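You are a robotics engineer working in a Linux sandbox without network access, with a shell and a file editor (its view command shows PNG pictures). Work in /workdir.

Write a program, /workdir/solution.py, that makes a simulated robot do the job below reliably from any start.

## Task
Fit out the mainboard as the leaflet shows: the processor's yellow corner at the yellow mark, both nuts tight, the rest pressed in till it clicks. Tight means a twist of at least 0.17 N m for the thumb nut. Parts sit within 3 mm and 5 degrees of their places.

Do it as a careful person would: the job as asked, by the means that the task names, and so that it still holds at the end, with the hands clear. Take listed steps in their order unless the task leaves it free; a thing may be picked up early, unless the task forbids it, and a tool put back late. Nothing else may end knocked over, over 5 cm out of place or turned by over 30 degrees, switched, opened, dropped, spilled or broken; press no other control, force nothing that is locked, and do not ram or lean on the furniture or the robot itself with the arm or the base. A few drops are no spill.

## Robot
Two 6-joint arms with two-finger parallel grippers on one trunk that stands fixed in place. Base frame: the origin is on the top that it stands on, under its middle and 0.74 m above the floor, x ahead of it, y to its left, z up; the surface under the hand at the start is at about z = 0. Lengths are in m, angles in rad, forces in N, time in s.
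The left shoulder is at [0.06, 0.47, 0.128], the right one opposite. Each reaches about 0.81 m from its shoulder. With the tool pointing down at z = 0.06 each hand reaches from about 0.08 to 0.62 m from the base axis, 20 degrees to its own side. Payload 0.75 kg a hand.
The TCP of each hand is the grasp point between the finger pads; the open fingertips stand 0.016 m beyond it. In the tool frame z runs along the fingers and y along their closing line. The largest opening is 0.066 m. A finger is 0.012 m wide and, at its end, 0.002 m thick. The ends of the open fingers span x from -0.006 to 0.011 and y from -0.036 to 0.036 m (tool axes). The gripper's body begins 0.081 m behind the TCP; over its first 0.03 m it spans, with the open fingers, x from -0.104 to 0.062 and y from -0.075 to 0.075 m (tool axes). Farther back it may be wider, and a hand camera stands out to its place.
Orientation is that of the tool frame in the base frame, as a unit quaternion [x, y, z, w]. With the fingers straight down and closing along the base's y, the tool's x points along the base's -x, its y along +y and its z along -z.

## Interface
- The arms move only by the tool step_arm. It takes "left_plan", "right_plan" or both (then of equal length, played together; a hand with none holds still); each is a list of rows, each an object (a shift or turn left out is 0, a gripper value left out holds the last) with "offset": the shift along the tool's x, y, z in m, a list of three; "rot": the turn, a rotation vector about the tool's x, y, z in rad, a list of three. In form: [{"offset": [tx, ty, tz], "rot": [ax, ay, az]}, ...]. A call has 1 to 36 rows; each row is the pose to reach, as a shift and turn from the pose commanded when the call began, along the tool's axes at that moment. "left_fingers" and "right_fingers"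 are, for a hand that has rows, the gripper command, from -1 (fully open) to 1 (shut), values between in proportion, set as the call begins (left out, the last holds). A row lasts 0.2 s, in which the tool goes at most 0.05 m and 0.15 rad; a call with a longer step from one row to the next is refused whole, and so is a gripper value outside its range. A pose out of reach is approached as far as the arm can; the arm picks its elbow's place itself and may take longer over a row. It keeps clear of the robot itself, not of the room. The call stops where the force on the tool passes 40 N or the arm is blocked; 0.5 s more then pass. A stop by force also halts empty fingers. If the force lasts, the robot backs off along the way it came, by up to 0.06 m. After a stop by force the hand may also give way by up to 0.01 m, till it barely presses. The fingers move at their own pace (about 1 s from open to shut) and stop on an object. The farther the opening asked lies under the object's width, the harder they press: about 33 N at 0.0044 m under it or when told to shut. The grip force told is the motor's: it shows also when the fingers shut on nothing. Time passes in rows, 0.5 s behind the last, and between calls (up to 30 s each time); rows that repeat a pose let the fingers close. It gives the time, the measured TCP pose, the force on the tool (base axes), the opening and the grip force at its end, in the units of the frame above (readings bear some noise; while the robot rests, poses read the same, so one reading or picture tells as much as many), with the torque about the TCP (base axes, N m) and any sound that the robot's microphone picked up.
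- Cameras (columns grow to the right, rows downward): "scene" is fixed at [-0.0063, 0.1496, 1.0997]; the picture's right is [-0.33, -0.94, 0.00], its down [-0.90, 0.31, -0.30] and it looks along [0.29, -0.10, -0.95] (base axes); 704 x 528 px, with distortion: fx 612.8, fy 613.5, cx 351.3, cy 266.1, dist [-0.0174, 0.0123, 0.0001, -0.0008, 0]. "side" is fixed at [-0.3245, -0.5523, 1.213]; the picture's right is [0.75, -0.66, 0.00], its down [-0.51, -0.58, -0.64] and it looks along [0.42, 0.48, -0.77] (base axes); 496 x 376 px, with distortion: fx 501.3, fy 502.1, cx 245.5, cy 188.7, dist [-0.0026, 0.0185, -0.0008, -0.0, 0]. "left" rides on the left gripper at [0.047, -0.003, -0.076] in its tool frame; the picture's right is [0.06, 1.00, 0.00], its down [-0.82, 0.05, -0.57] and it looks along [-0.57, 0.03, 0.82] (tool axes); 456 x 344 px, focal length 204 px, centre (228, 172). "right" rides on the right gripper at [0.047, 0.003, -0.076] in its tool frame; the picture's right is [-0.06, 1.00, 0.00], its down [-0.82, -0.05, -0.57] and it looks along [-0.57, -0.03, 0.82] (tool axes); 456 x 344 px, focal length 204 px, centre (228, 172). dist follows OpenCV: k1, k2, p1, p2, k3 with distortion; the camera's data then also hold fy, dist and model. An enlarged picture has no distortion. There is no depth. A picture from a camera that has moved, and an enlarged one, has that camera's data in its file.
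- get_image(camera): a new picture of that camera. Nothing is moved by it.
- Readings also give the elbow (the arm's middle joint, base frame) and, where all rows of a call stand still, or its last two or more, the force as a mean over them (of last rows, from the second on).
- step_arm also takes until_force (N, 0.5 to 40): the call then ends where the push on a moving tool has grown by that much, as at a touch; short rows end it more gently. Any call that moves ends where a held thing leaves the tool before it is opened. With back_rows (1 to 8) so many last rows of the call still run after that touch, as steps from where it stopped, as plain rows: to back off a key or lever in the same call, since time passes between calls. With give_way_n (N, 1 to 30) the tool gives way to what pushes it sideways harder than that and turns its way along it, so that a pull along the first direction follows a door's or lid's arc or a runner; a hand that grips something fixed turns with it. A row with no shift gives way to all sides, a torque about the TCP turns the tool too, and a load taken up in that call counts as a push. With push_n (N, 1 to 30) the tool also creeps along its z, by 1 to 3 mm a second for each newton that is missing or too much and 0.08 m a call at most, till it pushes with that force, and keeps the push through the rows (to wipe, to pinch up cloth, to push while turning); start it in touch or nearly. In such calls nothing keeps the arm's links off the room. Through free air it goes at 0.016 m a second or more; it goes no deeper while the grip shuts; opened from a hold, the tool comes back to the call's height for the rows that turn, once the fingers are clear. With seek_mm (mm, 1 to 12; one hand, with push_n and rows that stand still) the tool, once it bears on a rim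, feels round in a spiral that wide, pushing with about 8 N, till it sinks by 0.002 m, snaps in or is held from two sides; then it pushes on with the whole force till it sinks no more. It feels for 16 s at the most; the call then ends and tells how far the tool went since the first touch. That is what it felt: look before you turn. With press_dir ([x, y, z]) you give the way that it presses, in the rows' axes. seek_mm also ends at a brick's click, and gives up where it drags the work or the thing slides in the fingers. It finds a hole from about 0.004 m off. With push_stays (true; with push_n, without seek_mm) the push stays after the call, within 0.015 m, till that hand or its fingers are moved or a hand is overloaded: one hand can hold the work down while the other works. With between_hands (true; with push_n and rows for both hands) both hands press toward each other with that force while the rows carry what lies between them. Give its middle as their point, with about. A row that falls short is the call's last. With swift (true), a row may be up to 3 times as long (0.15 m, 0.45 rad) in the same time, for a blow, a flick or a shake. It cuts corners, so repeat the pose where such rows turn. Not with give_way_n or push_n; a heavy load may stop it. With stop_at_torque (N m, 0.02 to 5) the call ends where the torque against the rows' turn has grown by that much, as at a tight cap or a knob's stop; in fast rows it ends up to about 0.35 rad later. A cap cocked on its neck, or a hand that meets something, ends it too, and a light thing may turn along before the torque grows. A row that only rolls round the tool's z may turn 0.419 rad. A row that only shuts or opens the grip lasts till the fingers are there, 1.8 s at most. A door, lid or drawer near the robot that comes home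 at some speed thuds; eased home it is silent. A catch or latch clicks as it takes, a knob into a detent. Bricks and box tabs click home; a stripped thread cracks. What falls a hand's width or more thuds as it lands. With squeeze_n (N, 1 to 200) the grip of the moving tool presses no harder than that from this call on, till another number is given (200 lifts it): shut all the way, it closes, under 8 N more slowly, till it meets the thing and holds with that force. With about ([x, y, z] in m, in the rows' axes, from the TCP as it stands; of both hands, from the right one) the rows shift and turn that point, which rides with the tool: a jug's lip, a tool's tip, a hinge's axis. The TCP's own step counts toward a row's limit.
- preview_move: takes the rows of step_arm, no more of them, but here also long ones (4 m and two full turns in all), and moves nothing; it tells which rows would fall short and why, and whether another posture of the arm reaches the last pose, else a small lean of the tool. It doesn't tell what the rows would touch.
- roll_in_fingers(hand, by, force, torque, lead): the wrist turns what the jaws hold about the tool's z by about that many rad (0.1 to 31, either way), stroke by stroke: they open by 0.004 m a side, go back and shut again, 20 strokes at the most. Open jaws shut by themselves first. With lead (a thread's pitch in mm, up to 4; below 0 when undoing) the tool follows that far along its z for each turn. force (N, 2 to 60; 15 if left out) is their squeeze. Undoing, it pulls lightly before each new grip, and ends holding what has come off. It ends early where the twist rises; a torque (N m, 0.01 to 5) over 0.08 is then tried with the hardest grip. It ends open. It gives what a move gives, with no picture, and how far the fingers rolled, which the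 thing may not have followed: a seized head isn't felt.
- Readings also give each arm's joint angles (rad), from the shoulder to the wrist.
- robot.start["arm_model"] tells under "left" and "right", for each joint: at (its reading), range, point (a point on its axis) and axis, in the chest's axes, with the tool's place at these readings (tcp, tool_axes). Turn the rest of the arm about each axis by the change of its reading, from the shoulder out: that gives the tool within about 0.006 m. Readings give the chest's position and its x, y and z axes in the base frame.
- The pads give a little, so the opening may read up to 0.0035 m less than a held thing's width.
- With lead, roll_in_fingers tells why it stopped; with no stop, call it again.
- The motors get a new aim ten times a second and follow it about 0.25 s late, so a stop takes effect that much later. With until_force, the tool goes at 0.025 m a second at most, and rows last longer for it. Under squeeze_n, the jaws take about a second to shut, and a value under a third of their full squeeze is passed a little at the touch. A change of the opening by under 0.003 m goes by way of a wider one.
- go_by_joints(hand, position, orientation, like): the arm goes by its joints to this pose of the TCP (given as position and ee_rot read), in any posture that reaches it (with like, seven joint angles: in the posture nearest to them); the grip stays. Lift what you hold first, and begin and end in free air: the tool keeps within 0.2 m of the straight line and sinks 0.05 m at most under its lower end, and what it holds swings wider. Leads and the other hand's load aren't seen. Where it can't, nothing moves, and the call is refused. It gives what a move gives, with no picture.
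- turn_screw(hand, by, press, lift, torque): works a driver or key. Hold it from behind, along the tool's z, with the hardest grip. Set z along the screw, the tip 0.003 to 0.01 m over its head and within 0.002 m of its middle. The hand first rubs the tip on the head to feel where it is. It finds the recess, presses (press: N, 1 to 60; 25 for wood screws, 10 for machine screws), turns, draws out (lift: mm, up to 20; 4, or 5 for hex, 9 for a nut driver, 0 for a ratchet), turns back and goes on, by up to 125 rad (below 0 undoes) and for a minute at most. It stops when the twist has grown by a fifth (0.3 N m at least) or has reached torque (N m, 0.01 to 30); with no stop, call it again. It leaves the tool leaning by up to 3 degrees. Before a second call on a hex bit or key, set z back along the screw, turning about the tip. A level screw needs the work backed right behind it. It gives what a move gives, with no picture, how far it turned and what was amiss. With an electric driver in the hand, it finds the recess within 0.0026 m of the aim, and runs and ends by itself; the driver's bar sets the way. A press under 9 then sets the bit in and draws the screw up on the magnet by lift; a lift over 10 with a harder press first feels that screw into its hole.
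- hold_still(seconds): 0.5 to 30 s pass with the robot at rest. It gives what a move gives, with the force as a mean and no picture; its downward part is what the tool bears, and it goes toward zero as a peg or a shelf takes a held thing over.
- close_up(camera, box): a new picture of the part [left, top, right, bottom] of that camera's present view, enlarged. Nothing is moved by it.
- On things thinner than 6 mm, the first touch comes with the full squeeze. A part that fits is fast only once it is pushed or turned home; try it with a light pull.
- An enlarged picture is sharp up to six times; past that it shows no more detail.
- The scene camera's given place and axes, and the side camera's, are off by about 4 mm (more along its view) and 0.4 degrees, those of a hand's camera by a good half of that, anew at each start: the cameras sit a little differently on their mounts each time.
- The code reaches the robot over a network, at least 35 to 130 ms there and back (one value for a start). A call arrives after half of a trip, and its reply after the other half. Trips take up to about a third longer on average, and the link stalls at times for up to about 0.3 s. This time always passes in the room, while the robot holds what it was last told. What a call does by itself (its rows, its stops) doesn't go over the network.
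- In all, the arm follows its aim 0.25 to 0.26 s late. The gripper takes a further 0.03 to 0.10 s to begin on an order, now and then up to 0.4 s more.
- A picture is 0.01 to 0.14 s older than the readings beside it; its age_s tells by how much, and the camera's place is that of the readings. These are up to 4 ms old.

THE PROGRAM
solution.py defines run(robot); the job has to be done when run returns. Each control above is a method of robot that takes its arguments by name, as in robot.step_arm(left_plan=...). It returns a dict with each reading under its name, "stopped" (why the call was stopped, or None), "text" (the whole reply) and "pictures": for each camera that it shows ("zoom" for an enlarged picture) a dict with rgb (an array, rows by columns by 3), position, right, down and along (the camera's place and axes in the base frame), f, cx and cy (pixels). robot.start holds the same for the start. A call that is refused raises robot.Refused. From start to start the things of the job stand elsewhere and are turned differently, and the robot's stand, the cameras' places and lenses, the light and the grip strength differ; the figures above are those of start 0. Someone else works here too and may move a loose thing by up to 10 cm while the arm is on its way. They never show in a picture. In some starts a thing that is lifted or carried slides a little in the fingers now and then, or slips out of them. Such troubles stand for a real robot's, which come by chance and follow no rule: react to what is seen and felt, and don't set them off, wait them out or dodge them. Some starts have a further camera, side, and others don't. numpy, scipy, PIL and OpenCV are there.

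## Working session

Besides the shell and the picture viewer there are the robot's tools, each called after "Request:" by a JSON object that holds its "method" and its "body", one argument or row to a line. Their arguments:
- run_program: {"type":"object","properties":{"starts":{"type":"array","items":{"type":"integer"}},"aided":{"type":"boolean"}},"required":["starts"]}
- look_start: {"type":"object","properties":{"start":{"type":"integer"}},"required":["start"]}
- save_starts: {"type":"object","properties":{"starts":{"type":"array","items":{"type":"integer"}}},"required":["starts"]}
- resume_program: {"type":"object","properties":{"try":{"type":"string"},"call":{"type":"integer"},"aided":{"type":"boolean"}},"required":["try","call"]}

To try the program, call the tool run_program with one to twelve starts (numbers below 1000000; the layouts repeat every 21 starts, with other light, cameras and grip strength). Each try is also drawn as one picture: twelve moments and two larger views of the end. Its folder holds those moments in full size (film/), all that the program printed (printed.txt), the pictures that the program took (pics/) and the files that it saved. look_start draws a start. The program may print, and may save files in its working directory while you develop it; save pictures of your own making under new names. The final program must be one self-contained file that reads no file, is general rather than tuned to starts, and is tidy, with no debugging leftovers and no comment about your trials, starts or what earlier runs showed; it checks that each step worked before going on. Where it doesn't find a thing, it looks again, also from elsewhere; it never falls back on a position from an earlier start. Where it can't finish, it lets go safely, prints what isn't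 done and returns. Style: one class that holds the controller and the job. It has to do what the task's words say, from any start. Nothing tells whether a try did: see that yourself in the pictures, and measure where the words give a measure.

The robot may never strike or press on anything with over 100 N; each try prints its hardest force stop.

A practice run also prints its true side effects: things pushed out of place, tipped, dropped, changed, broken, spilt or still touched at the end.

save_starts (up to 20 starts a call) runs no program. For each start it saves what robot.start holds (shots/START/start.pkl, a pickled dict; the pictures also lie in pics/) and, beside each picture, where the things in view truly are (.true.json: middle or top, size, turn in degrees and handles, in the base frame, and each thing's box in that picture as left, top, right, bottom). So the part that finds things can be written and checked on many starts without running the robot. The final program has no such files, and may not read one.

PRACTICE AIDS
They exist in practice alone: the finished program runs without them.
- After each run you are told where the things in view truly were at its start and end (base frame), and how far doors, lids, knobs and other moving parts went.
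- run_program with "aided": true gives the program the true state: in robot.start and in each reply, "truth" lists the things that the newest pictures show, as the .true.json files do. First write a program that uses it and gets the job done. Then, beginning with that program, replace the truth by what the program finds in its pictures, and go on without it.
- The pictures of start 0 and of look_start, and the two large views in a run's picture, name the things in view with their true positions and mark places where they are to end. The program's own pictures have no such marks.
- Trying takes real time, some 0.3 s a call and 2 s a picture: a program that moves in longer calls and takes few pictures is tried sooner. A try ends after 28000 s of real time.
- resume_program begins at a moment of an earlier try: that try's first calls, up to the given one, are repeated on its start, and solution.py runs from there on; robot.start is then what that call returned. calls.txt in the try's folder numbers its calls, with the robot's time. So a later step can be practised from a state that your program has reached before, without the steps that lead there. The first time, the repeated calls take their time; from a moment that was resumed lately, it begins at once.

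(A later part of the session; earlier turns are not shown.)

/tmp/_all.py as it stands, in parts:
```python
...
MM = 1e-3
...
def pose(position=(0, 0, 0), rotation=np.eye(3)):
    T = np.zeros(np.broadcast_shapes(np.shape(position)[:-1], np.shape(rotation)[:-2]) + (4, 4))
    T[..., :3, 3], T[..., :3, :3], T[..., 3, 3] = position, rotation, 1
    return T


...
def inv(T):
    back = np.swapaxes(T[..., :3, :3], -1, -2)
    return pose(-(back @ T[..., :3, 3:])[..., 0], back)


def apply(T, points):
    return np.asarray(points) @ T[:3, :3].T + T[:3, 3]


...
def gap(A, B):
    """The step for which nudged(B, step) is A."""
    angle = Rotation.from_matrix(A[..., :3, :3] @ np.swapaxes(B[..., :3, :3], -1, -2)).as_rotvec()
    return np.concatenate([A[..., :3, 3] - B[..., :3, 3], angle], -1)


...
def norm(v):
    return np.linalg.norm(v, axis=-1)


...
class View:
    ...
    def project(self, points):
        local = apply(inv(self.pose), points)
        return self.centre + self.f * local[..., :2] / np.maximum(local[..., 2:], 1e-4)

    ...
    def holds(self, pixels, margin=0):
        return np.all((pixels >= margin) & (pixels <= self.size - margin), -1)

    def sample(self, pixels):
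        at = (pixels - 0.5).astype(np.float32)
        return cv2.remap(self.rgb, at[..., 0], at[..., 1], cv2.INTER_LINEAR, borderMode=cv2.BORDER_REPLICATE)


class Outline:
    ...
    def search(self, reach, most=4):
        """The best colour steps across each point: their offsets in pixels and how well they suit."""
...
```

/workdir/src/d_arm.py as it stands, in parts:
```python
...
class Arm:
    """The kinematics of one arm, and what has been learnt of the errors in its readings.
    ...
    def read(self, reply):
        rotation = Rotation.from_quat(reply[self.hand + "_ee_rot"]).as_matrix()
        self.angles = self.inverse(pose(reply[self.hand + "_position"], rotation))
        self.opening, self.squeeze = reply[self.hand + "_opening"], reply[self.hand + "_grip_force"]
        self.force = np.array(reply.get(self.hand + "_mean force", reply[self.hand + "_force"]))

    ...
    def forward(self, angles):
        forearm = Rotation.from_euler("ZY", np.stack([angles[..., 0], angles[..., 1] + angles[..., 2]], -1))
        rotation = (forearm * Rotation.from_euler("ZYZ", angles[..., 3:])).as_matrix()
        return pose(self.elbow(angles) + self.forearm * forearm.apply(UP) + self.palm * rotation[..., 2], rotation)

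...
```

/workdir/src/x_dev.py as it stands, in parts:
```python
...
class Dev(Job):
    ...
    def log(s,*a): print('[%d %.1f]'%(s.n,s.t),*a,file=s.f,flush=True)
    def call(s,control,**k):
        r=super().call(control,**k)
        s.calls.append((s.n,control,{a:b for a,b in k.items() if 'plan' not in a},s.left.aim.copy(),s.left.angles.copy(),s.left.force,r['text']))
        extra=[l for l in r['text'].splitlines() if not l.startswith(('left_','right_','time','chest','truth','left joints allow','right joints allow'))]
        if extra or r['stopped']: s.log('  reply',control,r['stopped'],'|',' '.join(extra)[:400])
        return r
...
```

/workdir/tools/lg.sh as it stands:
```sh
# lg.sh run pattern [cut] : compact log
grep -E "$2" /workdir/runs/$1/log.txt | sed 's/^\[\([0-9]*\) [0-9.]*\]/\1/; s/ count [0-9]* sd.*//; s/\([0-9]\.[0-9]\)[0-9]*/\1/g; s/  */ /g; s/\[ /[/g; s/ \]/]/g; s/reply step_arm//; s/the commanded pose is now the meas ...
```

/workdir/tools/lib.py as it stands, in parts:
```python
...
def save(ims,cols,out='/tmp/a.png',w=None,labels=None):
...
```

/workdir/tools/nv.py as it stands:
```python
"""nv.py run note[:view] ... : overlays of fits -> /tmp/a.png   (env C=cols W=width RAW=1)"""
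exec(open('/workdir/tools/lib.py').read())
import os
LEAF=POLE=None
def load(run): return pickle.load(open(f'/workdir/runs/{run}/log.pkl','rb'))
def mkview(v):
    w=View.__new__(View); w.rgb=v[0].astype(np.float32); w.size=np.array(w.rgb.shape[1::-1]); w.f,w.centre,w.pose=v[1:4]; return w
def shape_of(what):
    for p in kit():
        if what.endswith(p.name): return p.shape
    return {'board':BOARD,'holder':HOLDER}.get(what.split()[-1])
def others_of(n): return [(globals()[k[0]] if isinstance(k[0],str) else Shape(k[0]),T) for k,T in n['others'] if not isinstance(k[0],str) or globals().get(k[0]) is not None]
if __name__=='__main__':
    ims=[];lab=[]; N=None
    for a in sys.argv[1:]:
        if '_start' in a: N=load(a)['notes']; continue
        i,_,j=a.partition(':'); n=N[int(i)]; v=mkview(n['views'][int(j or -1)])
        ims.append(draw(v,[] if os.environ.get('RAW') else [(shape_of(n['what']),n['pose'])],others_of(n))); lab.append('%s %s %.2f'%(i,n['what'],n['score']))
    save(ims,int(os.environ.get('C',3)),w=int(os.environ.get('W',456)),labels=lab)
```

```bash
cd /workdir; bash tools/lg.sh 017_start4 "===|DOWN|reply|SEATED|TROU|eased" 150 | sed 's/ [-0-9.]* [-0-9.]* [-0-9.]*\] \[/ | /' | awk '/processor/{p=1} /=====.*cooler/{p=0} /=====.*beeper/{p=1} /=====.*fan/{p=0} /=====.*first mem/{p=1} p' | head -90
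```

```text
19 ===== processor tilt 0.0
44 DOWN [-0.3 -0.2 6.3 0.0 -0.0 0.0]
45 DOWN 0.0 [-0.2 0.1 3.5 | -2.1 3.1 12.2]
46 DOWN -1.5 [-0.0 0.2 3.6 | -2.2 3.6 14.6]
47 DOWN -3.0 [0.1 0.3 3.6 | -2.9 4.7 16.7]
48 DOWN -6.0 [0.4 0.9 3.7 | -4.2 5.2 23.8]
49 eased [1.0 1.8 5.2 | -0.2 0.4 -1.7]
54 SEATED processor [1.5 2.1 2.8 1.1 1.3 0.6]
101 ===== beeper tilt 0.0
139 DOWN [0.3 0.1 8.1 -0.0 -0.1 -0.0]
140 DOWN 2.0 [-1.1 2.8 7.0 | -1.0 0.4 11.4]
141 DOWN -0.5 [-2.0 3.8 6.9 | -0.4 -0.5 15.1]
142 DOWN -3.0 [-2.1 4.0 6.9 | -1.3 2.0 15.3]
143 DOWN -6.0 [-2.8 5.1 5.8 | -1. 1.2 16.1]
144 DOWN -10.0 [-4.7 7.5 -0.3 | 1.2 -2.2 11.3]
145 DOWN -14.0 [-5. 8.0 -0.8 | 0.3 -0.6 20.0]
146 DOWN -19.0 [-5.0 8.8 -1.9 | -1.1 0.8 23.7]
147 DOWN -24.0 [-5.1 9.3 -3.4 | -3.1 4.0 32.5]
148 eased [-5.8 8.6 -1.4 | 0.5 0.0 -2.6]
153 SEATED beeper [0.8 2.7 -0.0 0.0 0. 0.0]
182 ===== first memory module tilt 12.0
223 DOWN [-0.5 0.0 9.0 -0.1 0.2 -0.0]
224 DOWN 3.0 [0.1 0.7 5.9 | -2.0 2.7 9.0]
225 DOWN 0.0 [0.1 1.0 5.5 | -3.8 3.7 15.8]
226 DOWN -3.0 [0.3 1.4 4.7 | -5.0 5.8 18.6]
227 DOWN -6.0 [0.5 1.6 4.6 | -5.7 7.3 22.9]
228 DOWN -10.0 [0.9 2.0 4.5 | -9.0 10.8 29.3]
229 DOWN -14.0 [0.9 2.9 3.5 | -9.3 12.3 32.2]
230 DOWN -19.0 [1.0 4.4 0.3 | -10.1 15.3 33.6]
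231 DOWN -24.0 [0.7 6. -3.9 | -9.5 15.0 33.3]
232 eased [0.5 6.8 -3.3 | -2.6 3.9 0.0]
237 SEATED first memory module [-0.9 0.1 0.4 0.2 0.1 -0.0]
237 ===== second memory module tilt 0.0
280 DOWN [-0.6 -0.5 9.7 -0.1 0.1 0.0]
281 DOWN 3.0 [1.9 1. 6.7 | -0.4 0.3 5.4]
282 DOWN 0.0 [2.2 1.0 6.4 | -0.4 0.6 11.3]
283 DOWN -3.0 [2.6 1.6 6.3 | -1.6 1.8 16.9]
284 DOWN -6.0 [3.1 1.7 6.2 | -2.5 3.4 19.3]
285 DOWN -10.0 [4.3 2.1 6.1 | -3.6 5.5 23.3]
286 DOWN -14.0 [5.5 2.9 0.0 | -1.7 2.4 18.5]
287 DOWN -19.0 [6.7 3.5 -0.3 | -2.6 3.6 25.6]
288 DOWN -24.0 [7.8 4.5 -0.5 | -4.9 5.9 31.3]
289 eased [8.5 5.4 1.0 | -1.0 1.3 -1.0]
294 SEATED second memory module [0.2 0.3 0.4 -0.0 1.2 -1.2]
294 ===== network card tilt 0.0
331 DOWN [0.6 -0.0 8.8 -0.1 0.0 -0.3]
332 DOWN 3.0 [0.2 0.4 7.3 | -1.4 2.9 15.2]
333 DOWN 0.0 [0.4 0.6 7.2 | -2.9 3.3 22.3]
334 DOWN -3.0 [0.9 0.8 7.2 | -3.8 4.9 27.8]
335 DOWN -6.0 [1.3 1.3 7.1 | -4.2 7.4 35.]
336  stopped in row 3 (left hand): the force on the tool passed its limit at 43 N (the readings are from after the stop);  | stops so far: 1, the hard
336 DOWN -10.0 [1.6 1.4 6.9 | -0.8 -0.2 2.1]
337  stopped in row 8 (left hand): the force on the tool passed its limit at 43 N (the readings are from after the stop);  | stops so far: 2, the hard
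337 DOWN -14.0 [2.4 1.6 6.9 | -1.3 0.2 2.]
338  stopped in row 7 (left hand): the force on the tool passed its limit at 43 N (the readings are from after the stop);  | stops so far: 3, the hard
338 DOWN -19.0 [3.3 1.6 6. | -0.8 -0.2 -0.1]
339  stopped in row 7 (left hand): the force on the tool passed its limit at 43 N (the readings are from after the stop);  | stops so far: 4, the hard
339 DOWN -24.0 [4.0 1.5 5.5 | -0.4 0. 2.3]
340  None | stops so far: 4, the hardest at 43 N
340 eased [4.2 1.3 5.8 | 0.1 0.2 -2.4]
341  None | stops so far: 4, the hardest at 43 N
342  None | stops so far: 4, the hardest at 43 N
343  None | stops so far: 4, the hardest at 43 N
345 SEATED network card [1.5 -0.3 1.0 0.0 1.1 -0.0]
345 ===== heat sink tilt 6.0
346  None | stops so far: 4, the hardest at 43 N
348  None | stops so far: 4, the hardest at 43 N
350  None | stops so far: 4, the hardest at 43 N
351  None | stops so far: 4, the hardest at 43 N
352  None | stops so far: 4, the hardest at 43 N
353  None | stops so far: 4, the hardest at 43 N
354  None | stops so far: 4, the hardest at 43 N
355  None | stops so far: 4, the hardest at 43 N
358  None | stops so far: 4, the hardest at 43 N
359  None | stops so far: 4, the hardest at 43 N
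360  None | stops so far: 4, the hardest at 43 N
361  None | stops so far: 4, the hardest at 43 N
364  None | stops so far: 4, the hardest at 43 N
365  None | stops so far: 4, the hardest at 43 N
366  None | stops so far: 4, the hardest at 43 N
367  None | stops so far: 4, the hardest at 43 N
368  None | stops so far: 4, the hardest at 43 N
371  None | stops so far: 4, the hardest at 43 N
372  None | stops so far: 4, the hardest at 43 N
373  None | stops so far: 4, the hardest at 43 N
373 DOWN [0.4 -0.0 4.8 0.0 -0.0 -0.3]
374  None | heard: snap stops so far: 4, the hardest at 43 N
374 DOWN -1.0 [0.1 -0.6 0.0 | -2.3 2.9 7.6]
375  None | stops so far: 4, the hardest at 43 N
375 eased [0.0 -0.6 0.1 | 0.2 -0.6 -0.8]
```

```bash
cd /workdir; bash tools/lg.sh 017_start9 "===|DOWN|reply|SEATED|TROU" 150 | sed 's/ [-0-9.]* [-0-9.]* [-0-9.]*\] \[/ | /' | awk '/processor/{p=1} /=====.*cooler/{p=0} /=====.*beeper/{p=1} /=====.*fan/{p=0} /=====.*first mem/{p=1} p' | head -70
```

```text
20 ===== processor tilt 6.0
23  None | left hand out of reach, approached as far as the arm can: row 1 (row 1: the arm would meet the robot's body; short by 0.0 m and 0.0 rad)
25  None | left hand out of reach, approached as far as the arm can: row 2 (row 2: the arm would meet the robot's body; short by 0.0 m and 0.0 rad)
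26  None | left hand out of reach, approached as far as the arm can: row 1 (row 1: the arm would meet the robot's body; short by 0.0 m and 0.0 rad)
27  None | left hand out of reach, approached as far as the arm can: row 1 (row 1: the arm would meet the robot's body; short by 0.0 m and 0.0 rad)
28 TROUBLE the fingers shut on nothing
78 ===== beeper tilt 0.0
113 DOWN [-0.0 -0.0 8.2 -0. -0.0 -0.2]
114 DOWN 2.0 [-0.3 2.4 6.0 | -0.6 2.1 11.7]
115 DOWN -0.5 [-0.6 3.6 5.8 | -0.7 3.6 17.0]
116 DOWN -3.0 [-1.0 6.3 4.3 | 0.1 0.9 16.0]
117 DOWN -6.0 [-1.7 8.2 -1.2 | 1.8 -3.1 6.9]
118 DOWN -10.0 [-2.1 9.1 -1.7 | 1.1 -1.3 16.6]
119 DOWN -14.0 [-1.8 10.5 -1.8 | -0.2 1.1 22.3]
120 DOWN -19.0 [-1.6 10.8 -3.9 | -0.8 4.4 27.9]
121  stopped in row 3 (left hand): the force on the tool passed its limit at 46 N (the readings are from after the stop);  | stops so far: 1, the hard
121 DOWN -24.0 [-1.6 10.9 -3.6 | 0.1 1. 4.6]
122  None | stops so far: 1, the hardest at 46 N
123  None | stops so far: 1, the hardest at 46 N
124  None | stops so far: 1, the hardest at 46 N
125  None | stops so far: 1, the hardest at 46 N
127 SEATED beeper [-0.4 3.7 1.9 -0.3 -1.4 0.3]
174 ===== first memory module tilt 0.0
175  None | stops so far: 1, the hardest at 46 N
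177  None | stops so far: 1, the hardest at 46 N
179  None | stops so far: 1, the hardest at 46 N
180  None | stops so far: 1, the hardest at 46 N
181  None | stops so far: 1, the hardest at 46 N
182  None | stops so far: 1, the hardest at 46 N
183  None | stops so far: 1, the hardest at 46 N
184  None | stops so far: 1, the hardest at 46 N
187  None | stops so far: 1, the hardest at 46 N
188  None | stops so far: 1, the hardest at 46 N
189  None | stops so far: 1, the hardest at 46 N
190  None | stops so far: 1, the hardest at 46 N
193  None | stops so far: 1, the hardest at 46 N
194  None | stops so far: 1, the hardest at 46 N
195  None | stops so far: 1, the hardest at 46 N
196  None | stops so far: 1, the hardest at 46 N
197  None | stops so far: 1, the hardest at 46 N
198  None | stops so far: 1, the hardest at 46 N
199  None | stops so far: 1, the hardest at 46 N
200  None | stops so far: 1, the hardest at 46 N
201  None | stops so far: 1, the hardest at 46 N
202  None | stops so far: 1, the hardest at 46 N
203  None | stops so far: 1, the hardest at 46 N
204  None | stops so far: 1, the hardest at 46 N
205  None | stops so far: 1, the hardest at 46 N
206  None | stops so far: 1, the hardest at 46 N
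207  None | stops so far: 1, the hardest at 46 N
208  None | stops so far: 1, the hardest at 46 N
209  None | stops so far: 1, the hardest at 46 N
212  None | stops so far: 1, the hardest at 46 N
212 DOWN [0.1 0.1 9.1 -0.0 -0.1 0.1]
213  None | stops so far: 1, the hardest at 46 N
213 DOWN 3.0 [3.1 1.2 6.5 | 1.0 -0.2 7.1]
214  None | stops so far: 1, the hardest at 46 N
214 DOWN 0.0 [3.4 1.2 6.5 | -0.6 1.3 14.8]
215  None | stops so far: 1, the hardest at 46 N
215 DOWN -3.0 [3.6 1.1 6.1 | -1.0 3.3 19.6]
216  None | stops so far: 1, the hardest at 46 N
216 DOWN -6.0 [4.3 1.2 6.0 | -2.2 5.3 26.6]
217  None | stops so far: 1, the hardest at 46 N
217 DOWN -10.0 [5.2 1.8 6.1 | -3.4 7.9 32.4]
218  None | stops so far: 1, the hardest at 46 N
218 DOWN -14.0 [6.2 2.0 -0.8 | -1.9 4.7 27.0]
219  None | stops so far: 1, the hardest at 46 N
219 DOWN -19.0 [7.4 2.0 -1.5 | -2.6 6.9 32.9]
220  None | stops so far: 1, the hardest at 46 N
220 DOWN -24.0 [8.6 2.6 -6.1 | -3.4 8.3 33.0]
```

```bash
cd /workdir; sed -i "s/'right joints allow')/'right joints allow','stops so far')/" src/x_dev.py; sed -i 's/| sed /| grep -v "None | stops so far" | sed /' tools/lg.sh
bash tools/lg.sh 017_start4 "===|DOWN|reply|SEATED|TROU" 110 | sed 's/ [-0-9.]* [-0-9.]* [-0-9.]*\] \[/ | /' | awk '/=====.*boot/{p=1} p' | head -14;  bash tools/lg.sh 017_start9 "===|DOWN|reply|SEATED|TROU" 110 | sed 's/ [-0-9.]* [-0-9.]* [-0-9.]*\] \[/ | /' | awk '/SEATED first/{p=1} p' | head -36
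cat > /tmp/q.py <<'E'
exec(open('tools/lib.py').read())
import re
st=pickle.load(open('shots/4/start.pkl','rb')); a=Arm('left',st)
def jac(q): return np.stack([gap(a.forward(q+1e-6*e),a.forward(q)) for e in np.eye(6)],-1)/1e-6
X=[];Y=[]
for run in('017_start4','017_start9','017_start12'):
    C=pickle.load(open(f'runs/{run}/log.pkl','rb'))['calls']; L=open(f'runs/{run}/log.txt').read()
    D={int(x) for x in re.findall(r'\[(\d+) [\d.]+\] DOWN -',L)}; prev=None
    for c in C:
        if 'left_torque' not in c[6]: continue
        tq=np.array(eval(re.search(r'left_torque: (.*)',c[6]).group(1))); tau=jac(c[4]).T@np.r_[c[5],tq]; e=c[3]-c[4]
        if prev and c[0] in D and prev[0]==c[0]-1 and 'stopped in' not in c[6] and prev[3]: X.append(e-prev[1]); Y.append(tau-prev[2])
        prev=(c[0],e,tau,'stopped in' not in c[6])
X=np.array(X);Y=np.array(Y); k=(X*Y).sum(0)/(X*X).sum(0); print(len(X),k,(Y*Y).sum(0)/(X*Y).sum(0),(Y/k-X).std(0)*1e3,X.std(0)*1e3)
E
python3 /tmp/q.py
```

```text
380 ===== boot stick tilt 17.9
420 DOWN [-2.6 -1.3 11.8 -0.1 0.3 -0.2]
421 DOWN 8.0 [0.5 0.3 9.7 | -0.4 -0.3 2.7]
422 DOWN 2.5 [0.6 0.0 5.9 | -1.2 3.5 8.3]
423 DOWN -3.0 [1.1 0.3 3.8 | -2.9 7.7 16.7]
424  None | heard: snap stops so far: 4, the hardest at 43 N
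424 DOWN -6.0 [0.9 0.1 0.3 | -2.6 6.4 14.4]
430 SEATED boot stick [-1.6 -0.6 3.9 -0.9 -1.6 -0.7]
226 SEATED first memory module [0.9 2.4 -0.5 -0.3 0.5 0.0]
226 ===== second memory module tilt 0.0
268 DOWN [1.4 -0.6 9.2 -0.0 -0.3 0.0]
269 DOWN 3.0 [0.5 -0.7 5.3 | -0.2 -0.3 6.3]
270 DOWN 0.0 [0.5 -0.7 4.6 | -0.4 1.0 10.6]
271 DOWN -3.0 [0.5 -0.5 3.8 | -1.0 2.1 15.9]
272 DOWN -6.0 [0.6 -0.7 2.8 | -2.2 5.1 19.3]
273 DOWN -10.0 [0.7 -0.5 2.2 | -3.7 7.1 24.5]
274  None | heard: snap stops so far: 1, the hardest at 46 N
274 DOWN -14.0 [1.0 -0.5 -0.3 | -3.3 7.6 27.5]
280 SEATED second memory module [-0.3 -0.7 1.2 0.3 0.2 -0.]
280 ===== heat sink tilt 0.0
306 DOWN [0.3 -0.0 4.9 -0.0 -0.0 -0.0]
307  None | heard: snap stops so far: 1, the hardest at 46 N
307 DOWN -1.0 [-0.1 -0.5 -0.1 | -0.4 0.1 5.2]
313 SEATED heat sink [-0.0 -0.8 0.1 -3.4 -0. -0.0]
313 ===== boot stick tilt 0.0
355 DOWN [0.6 0.3 17.3 0.1 -0.2 -0.0]
356 DOWN 8.0 [2. 0.2 17.0 | -0.9 5.1 37.1]
357 DOWN 2.5 [6.0 0.0 15.0 | -0.5 4.0 39.2]
358  stopped in row 3 (left hand): the force on the tool passed its limit at 40 N (the readings are from after
358 DOWN -3.0 [8.4 0.0 14.3 | -0.7 1.1 1.]
359 DOWN -6.0 [11.3 -0.0 13.4 | -0.0 1.5 25.1]
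360 DOWN -10.0 [13.8 -0.1 13.2 | -0.1 2.0 26.5]
361 DOWN -14.0 [17.4 -0.3 12.4 | 0. 1.1 28.5]
367 SEATED boot stick [0.0 -0.3 -2.6 -0.8 -0.2 -1.1]
63 [ -15.29 -235.68 -158.77   -8.    -75.58   -4.69] [-1419.82  -282.32  -373.52  -218.39  -100.14   -80.07] [12.71  3.11  4.06 10.49  3.45 11.04] [1.32 4.68 2.57 2.05 4.94 2.76]
```

```bash
cd /workdir; grep -E "fit .*(seated|held).*(memory|card)" runs/017_start4/log.txt runs/017_start12/log.txt | cut -c1-150 | sed 's/runs.017_//; s/.log.txt//; s/  */ /g' | grep -v second | head -16
```

```text
start4:[194 261.0] fit 46 held first memory module score 0.44 count 183 sd [0.46 0.11 0.37 0.19 0.39 0.08]
start4:[199 265.9] fit 48 held first memory module score 0.55 count 267 sd [0.43 0.11 0.38 0.19 0.36 0.05]
start4:[218 289.6] fit 50 held first memory module score 0.50 count 253 sd [0.44 0.11 0.38 0.18 0.35 0.05]
start4:[237 313.9] fit 53 seated first memory module score 0.08 count 354 sd [1.59 0.12 1.64 0.23 1.49 0.14]
start4:[306 400.9] fit 66 held network card score 0.67 count 271 sd [0.17 0.13 0.31 0.14 0.21 0.08]
start4:[311 405.6] fit 68 held network card score 0.59 count 277 sd [0.21 0.13 0.55 0.14 0.26 0.08]
start4:[328 426.7] fit 70 held network card score 0.64 count 286 sd [0.17 0.12 0.45 0.14 0.22 0.08]
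start4:[345 450.4] fit 73 seated network card score 0.05 count 339 sd [0.18 0.29 1.23 0.4 0.26 0.2 ]
start12:[212 281.4] fit 48 held first memory module score 0.76 count 213 sd [0.35 0.11 0.16 0.29 0.57 0.07]
start12:[218 287.6] fit 50 held first memory module score 0.60 count 223 sd [0.35 0.11 0.17 0.3 0.56 0.07]
start12:[237 311.4] fit 52 held first memory module score 0.60 count 226 sd [0.35 0.11 0.17 0.3 0.57 0.07]
start12:[255 335.0] fit 55 seated first memory module score 0.59 count 234 sd [0.91 0.19 0.28 0.46 1.47 0.09]
```

```bash
cd /workdir; W=600 C=2 python3 tools/nv.py 017_start4 50 70 017_start12 52 55
```

```text
(no output)
```

View /tmp/a.png

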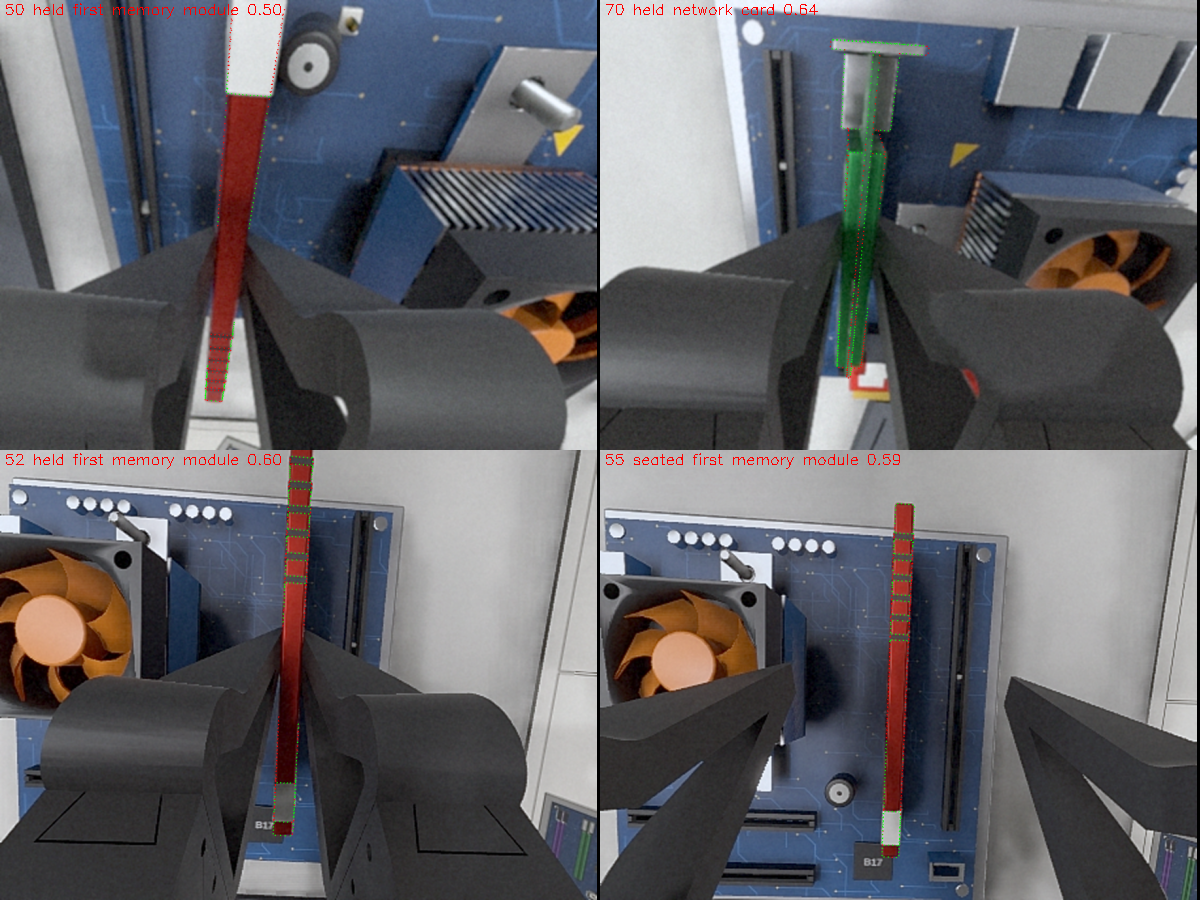

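```bash
cd /workdir; cat > /tmp/q.py <<'E'
import sys; sys.argv=['x']; sys.path.insert(0,'tools')
src=open('tools/nv.py').read().split("if __name__")[0]; exec(src)
def rect(v,B,x0,x1,y0,y1,z,k):
    X,Y=np.meshgrid(np.arange(x0,x1,1/k),np.arange(y1,y0,-1/k)); P=apply(B,np.stack([X,Y,0*X+z],-1).reshape(-1,3)*MM)
    px=v.project(P).reshape(*X.shape,2); return v.sample(px),v.holds(px).mean()
out=[]
for box,rot in(((-84,12,-83,-69),0),((68,82,-54,90),1)):
    C=[]
    for run in('017_start4','017_start12','017_start9','016_start3'):
        for n in load(run)['notes'][:45]:
            if n['what']!='board' or n['score']<.6: continue
            for v in n['views'][1:]:
                v=mkview(v); dz=4 if run<'017' else 0; c=apply(n['pose'],np.array([np.mean(box[:2]),np.mean(box[2:]),27-dz])*MM); e=apply(inv(n['pose']),v.pose[:3,3])*1e3
                im,h=rect(v,n['pose'],*box,26.9-dz,8.5)
                side=abs(e[1]+76)/e[2] if not rot else abs(e[0]-75)/e[2]
                if h>.97: C.append((v.f/norm(c-v.pose[:3,3])/(1+4*side),np.rot90(im) if rot else im))
    C.sort(key=lambda x:-x[0])
    for _,im in C[:4]:
        im=(255*np.clip(im/160,0,1)**.6).astype(np.uint8); o=np.zeros((im.shape[0]+4,1230,3),np.uint8); o[:-4,:im.shape[1]]=im[:,:1230]; out.append(o)
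cv2.imwrite('/tmp/a.png',np.vstack(out)[...,::-1])
E
python3 /tmp/q.py
```

```text
(no output)
```

View /tmp/a.png

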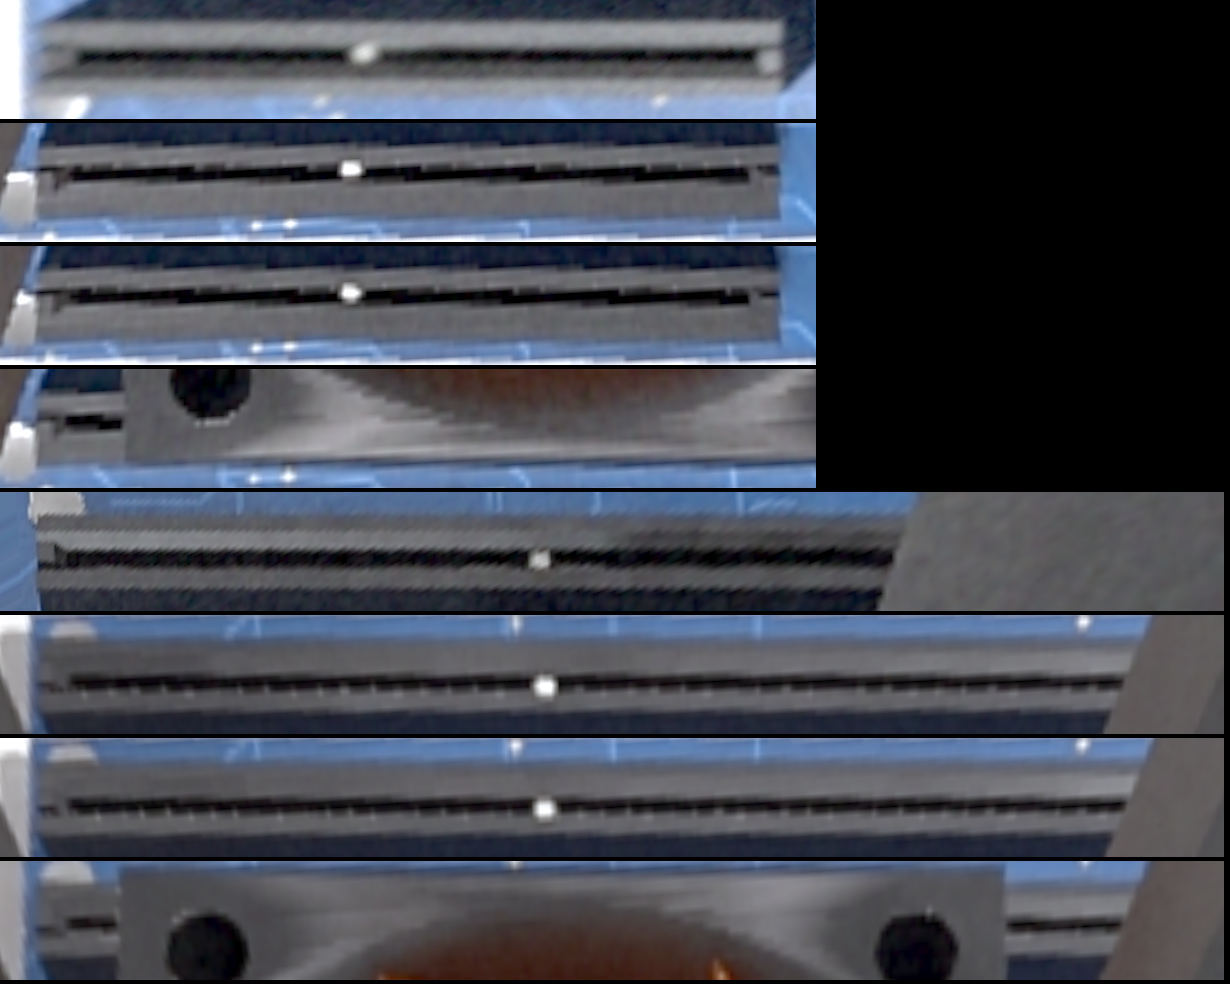

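```bash
cd /workdir; cat > /tmp/q.py <<'E'
import sys; sys.argv=['x']; sys.path.insert(0,'tools')
src=open('tools/nv.py').read().split("if __name__")[0]; exec(src)
out=[]
for run in('007_start12','007_start3','007_start7'):
  try: S=pickle.load(open(f'runs/{run}/shots.pkl','rb'))
  except Exception: continue
  for cam,t,tag,pic,r in S:
    if 'card' in t['name'] and 'holder' not in t['name'] and 'full' not in tag: out.append(pic['rgb'])
print(len(out)); save(out[:9],3,w=420)
E
python3 /tmp/q.py
```

```text
3
```

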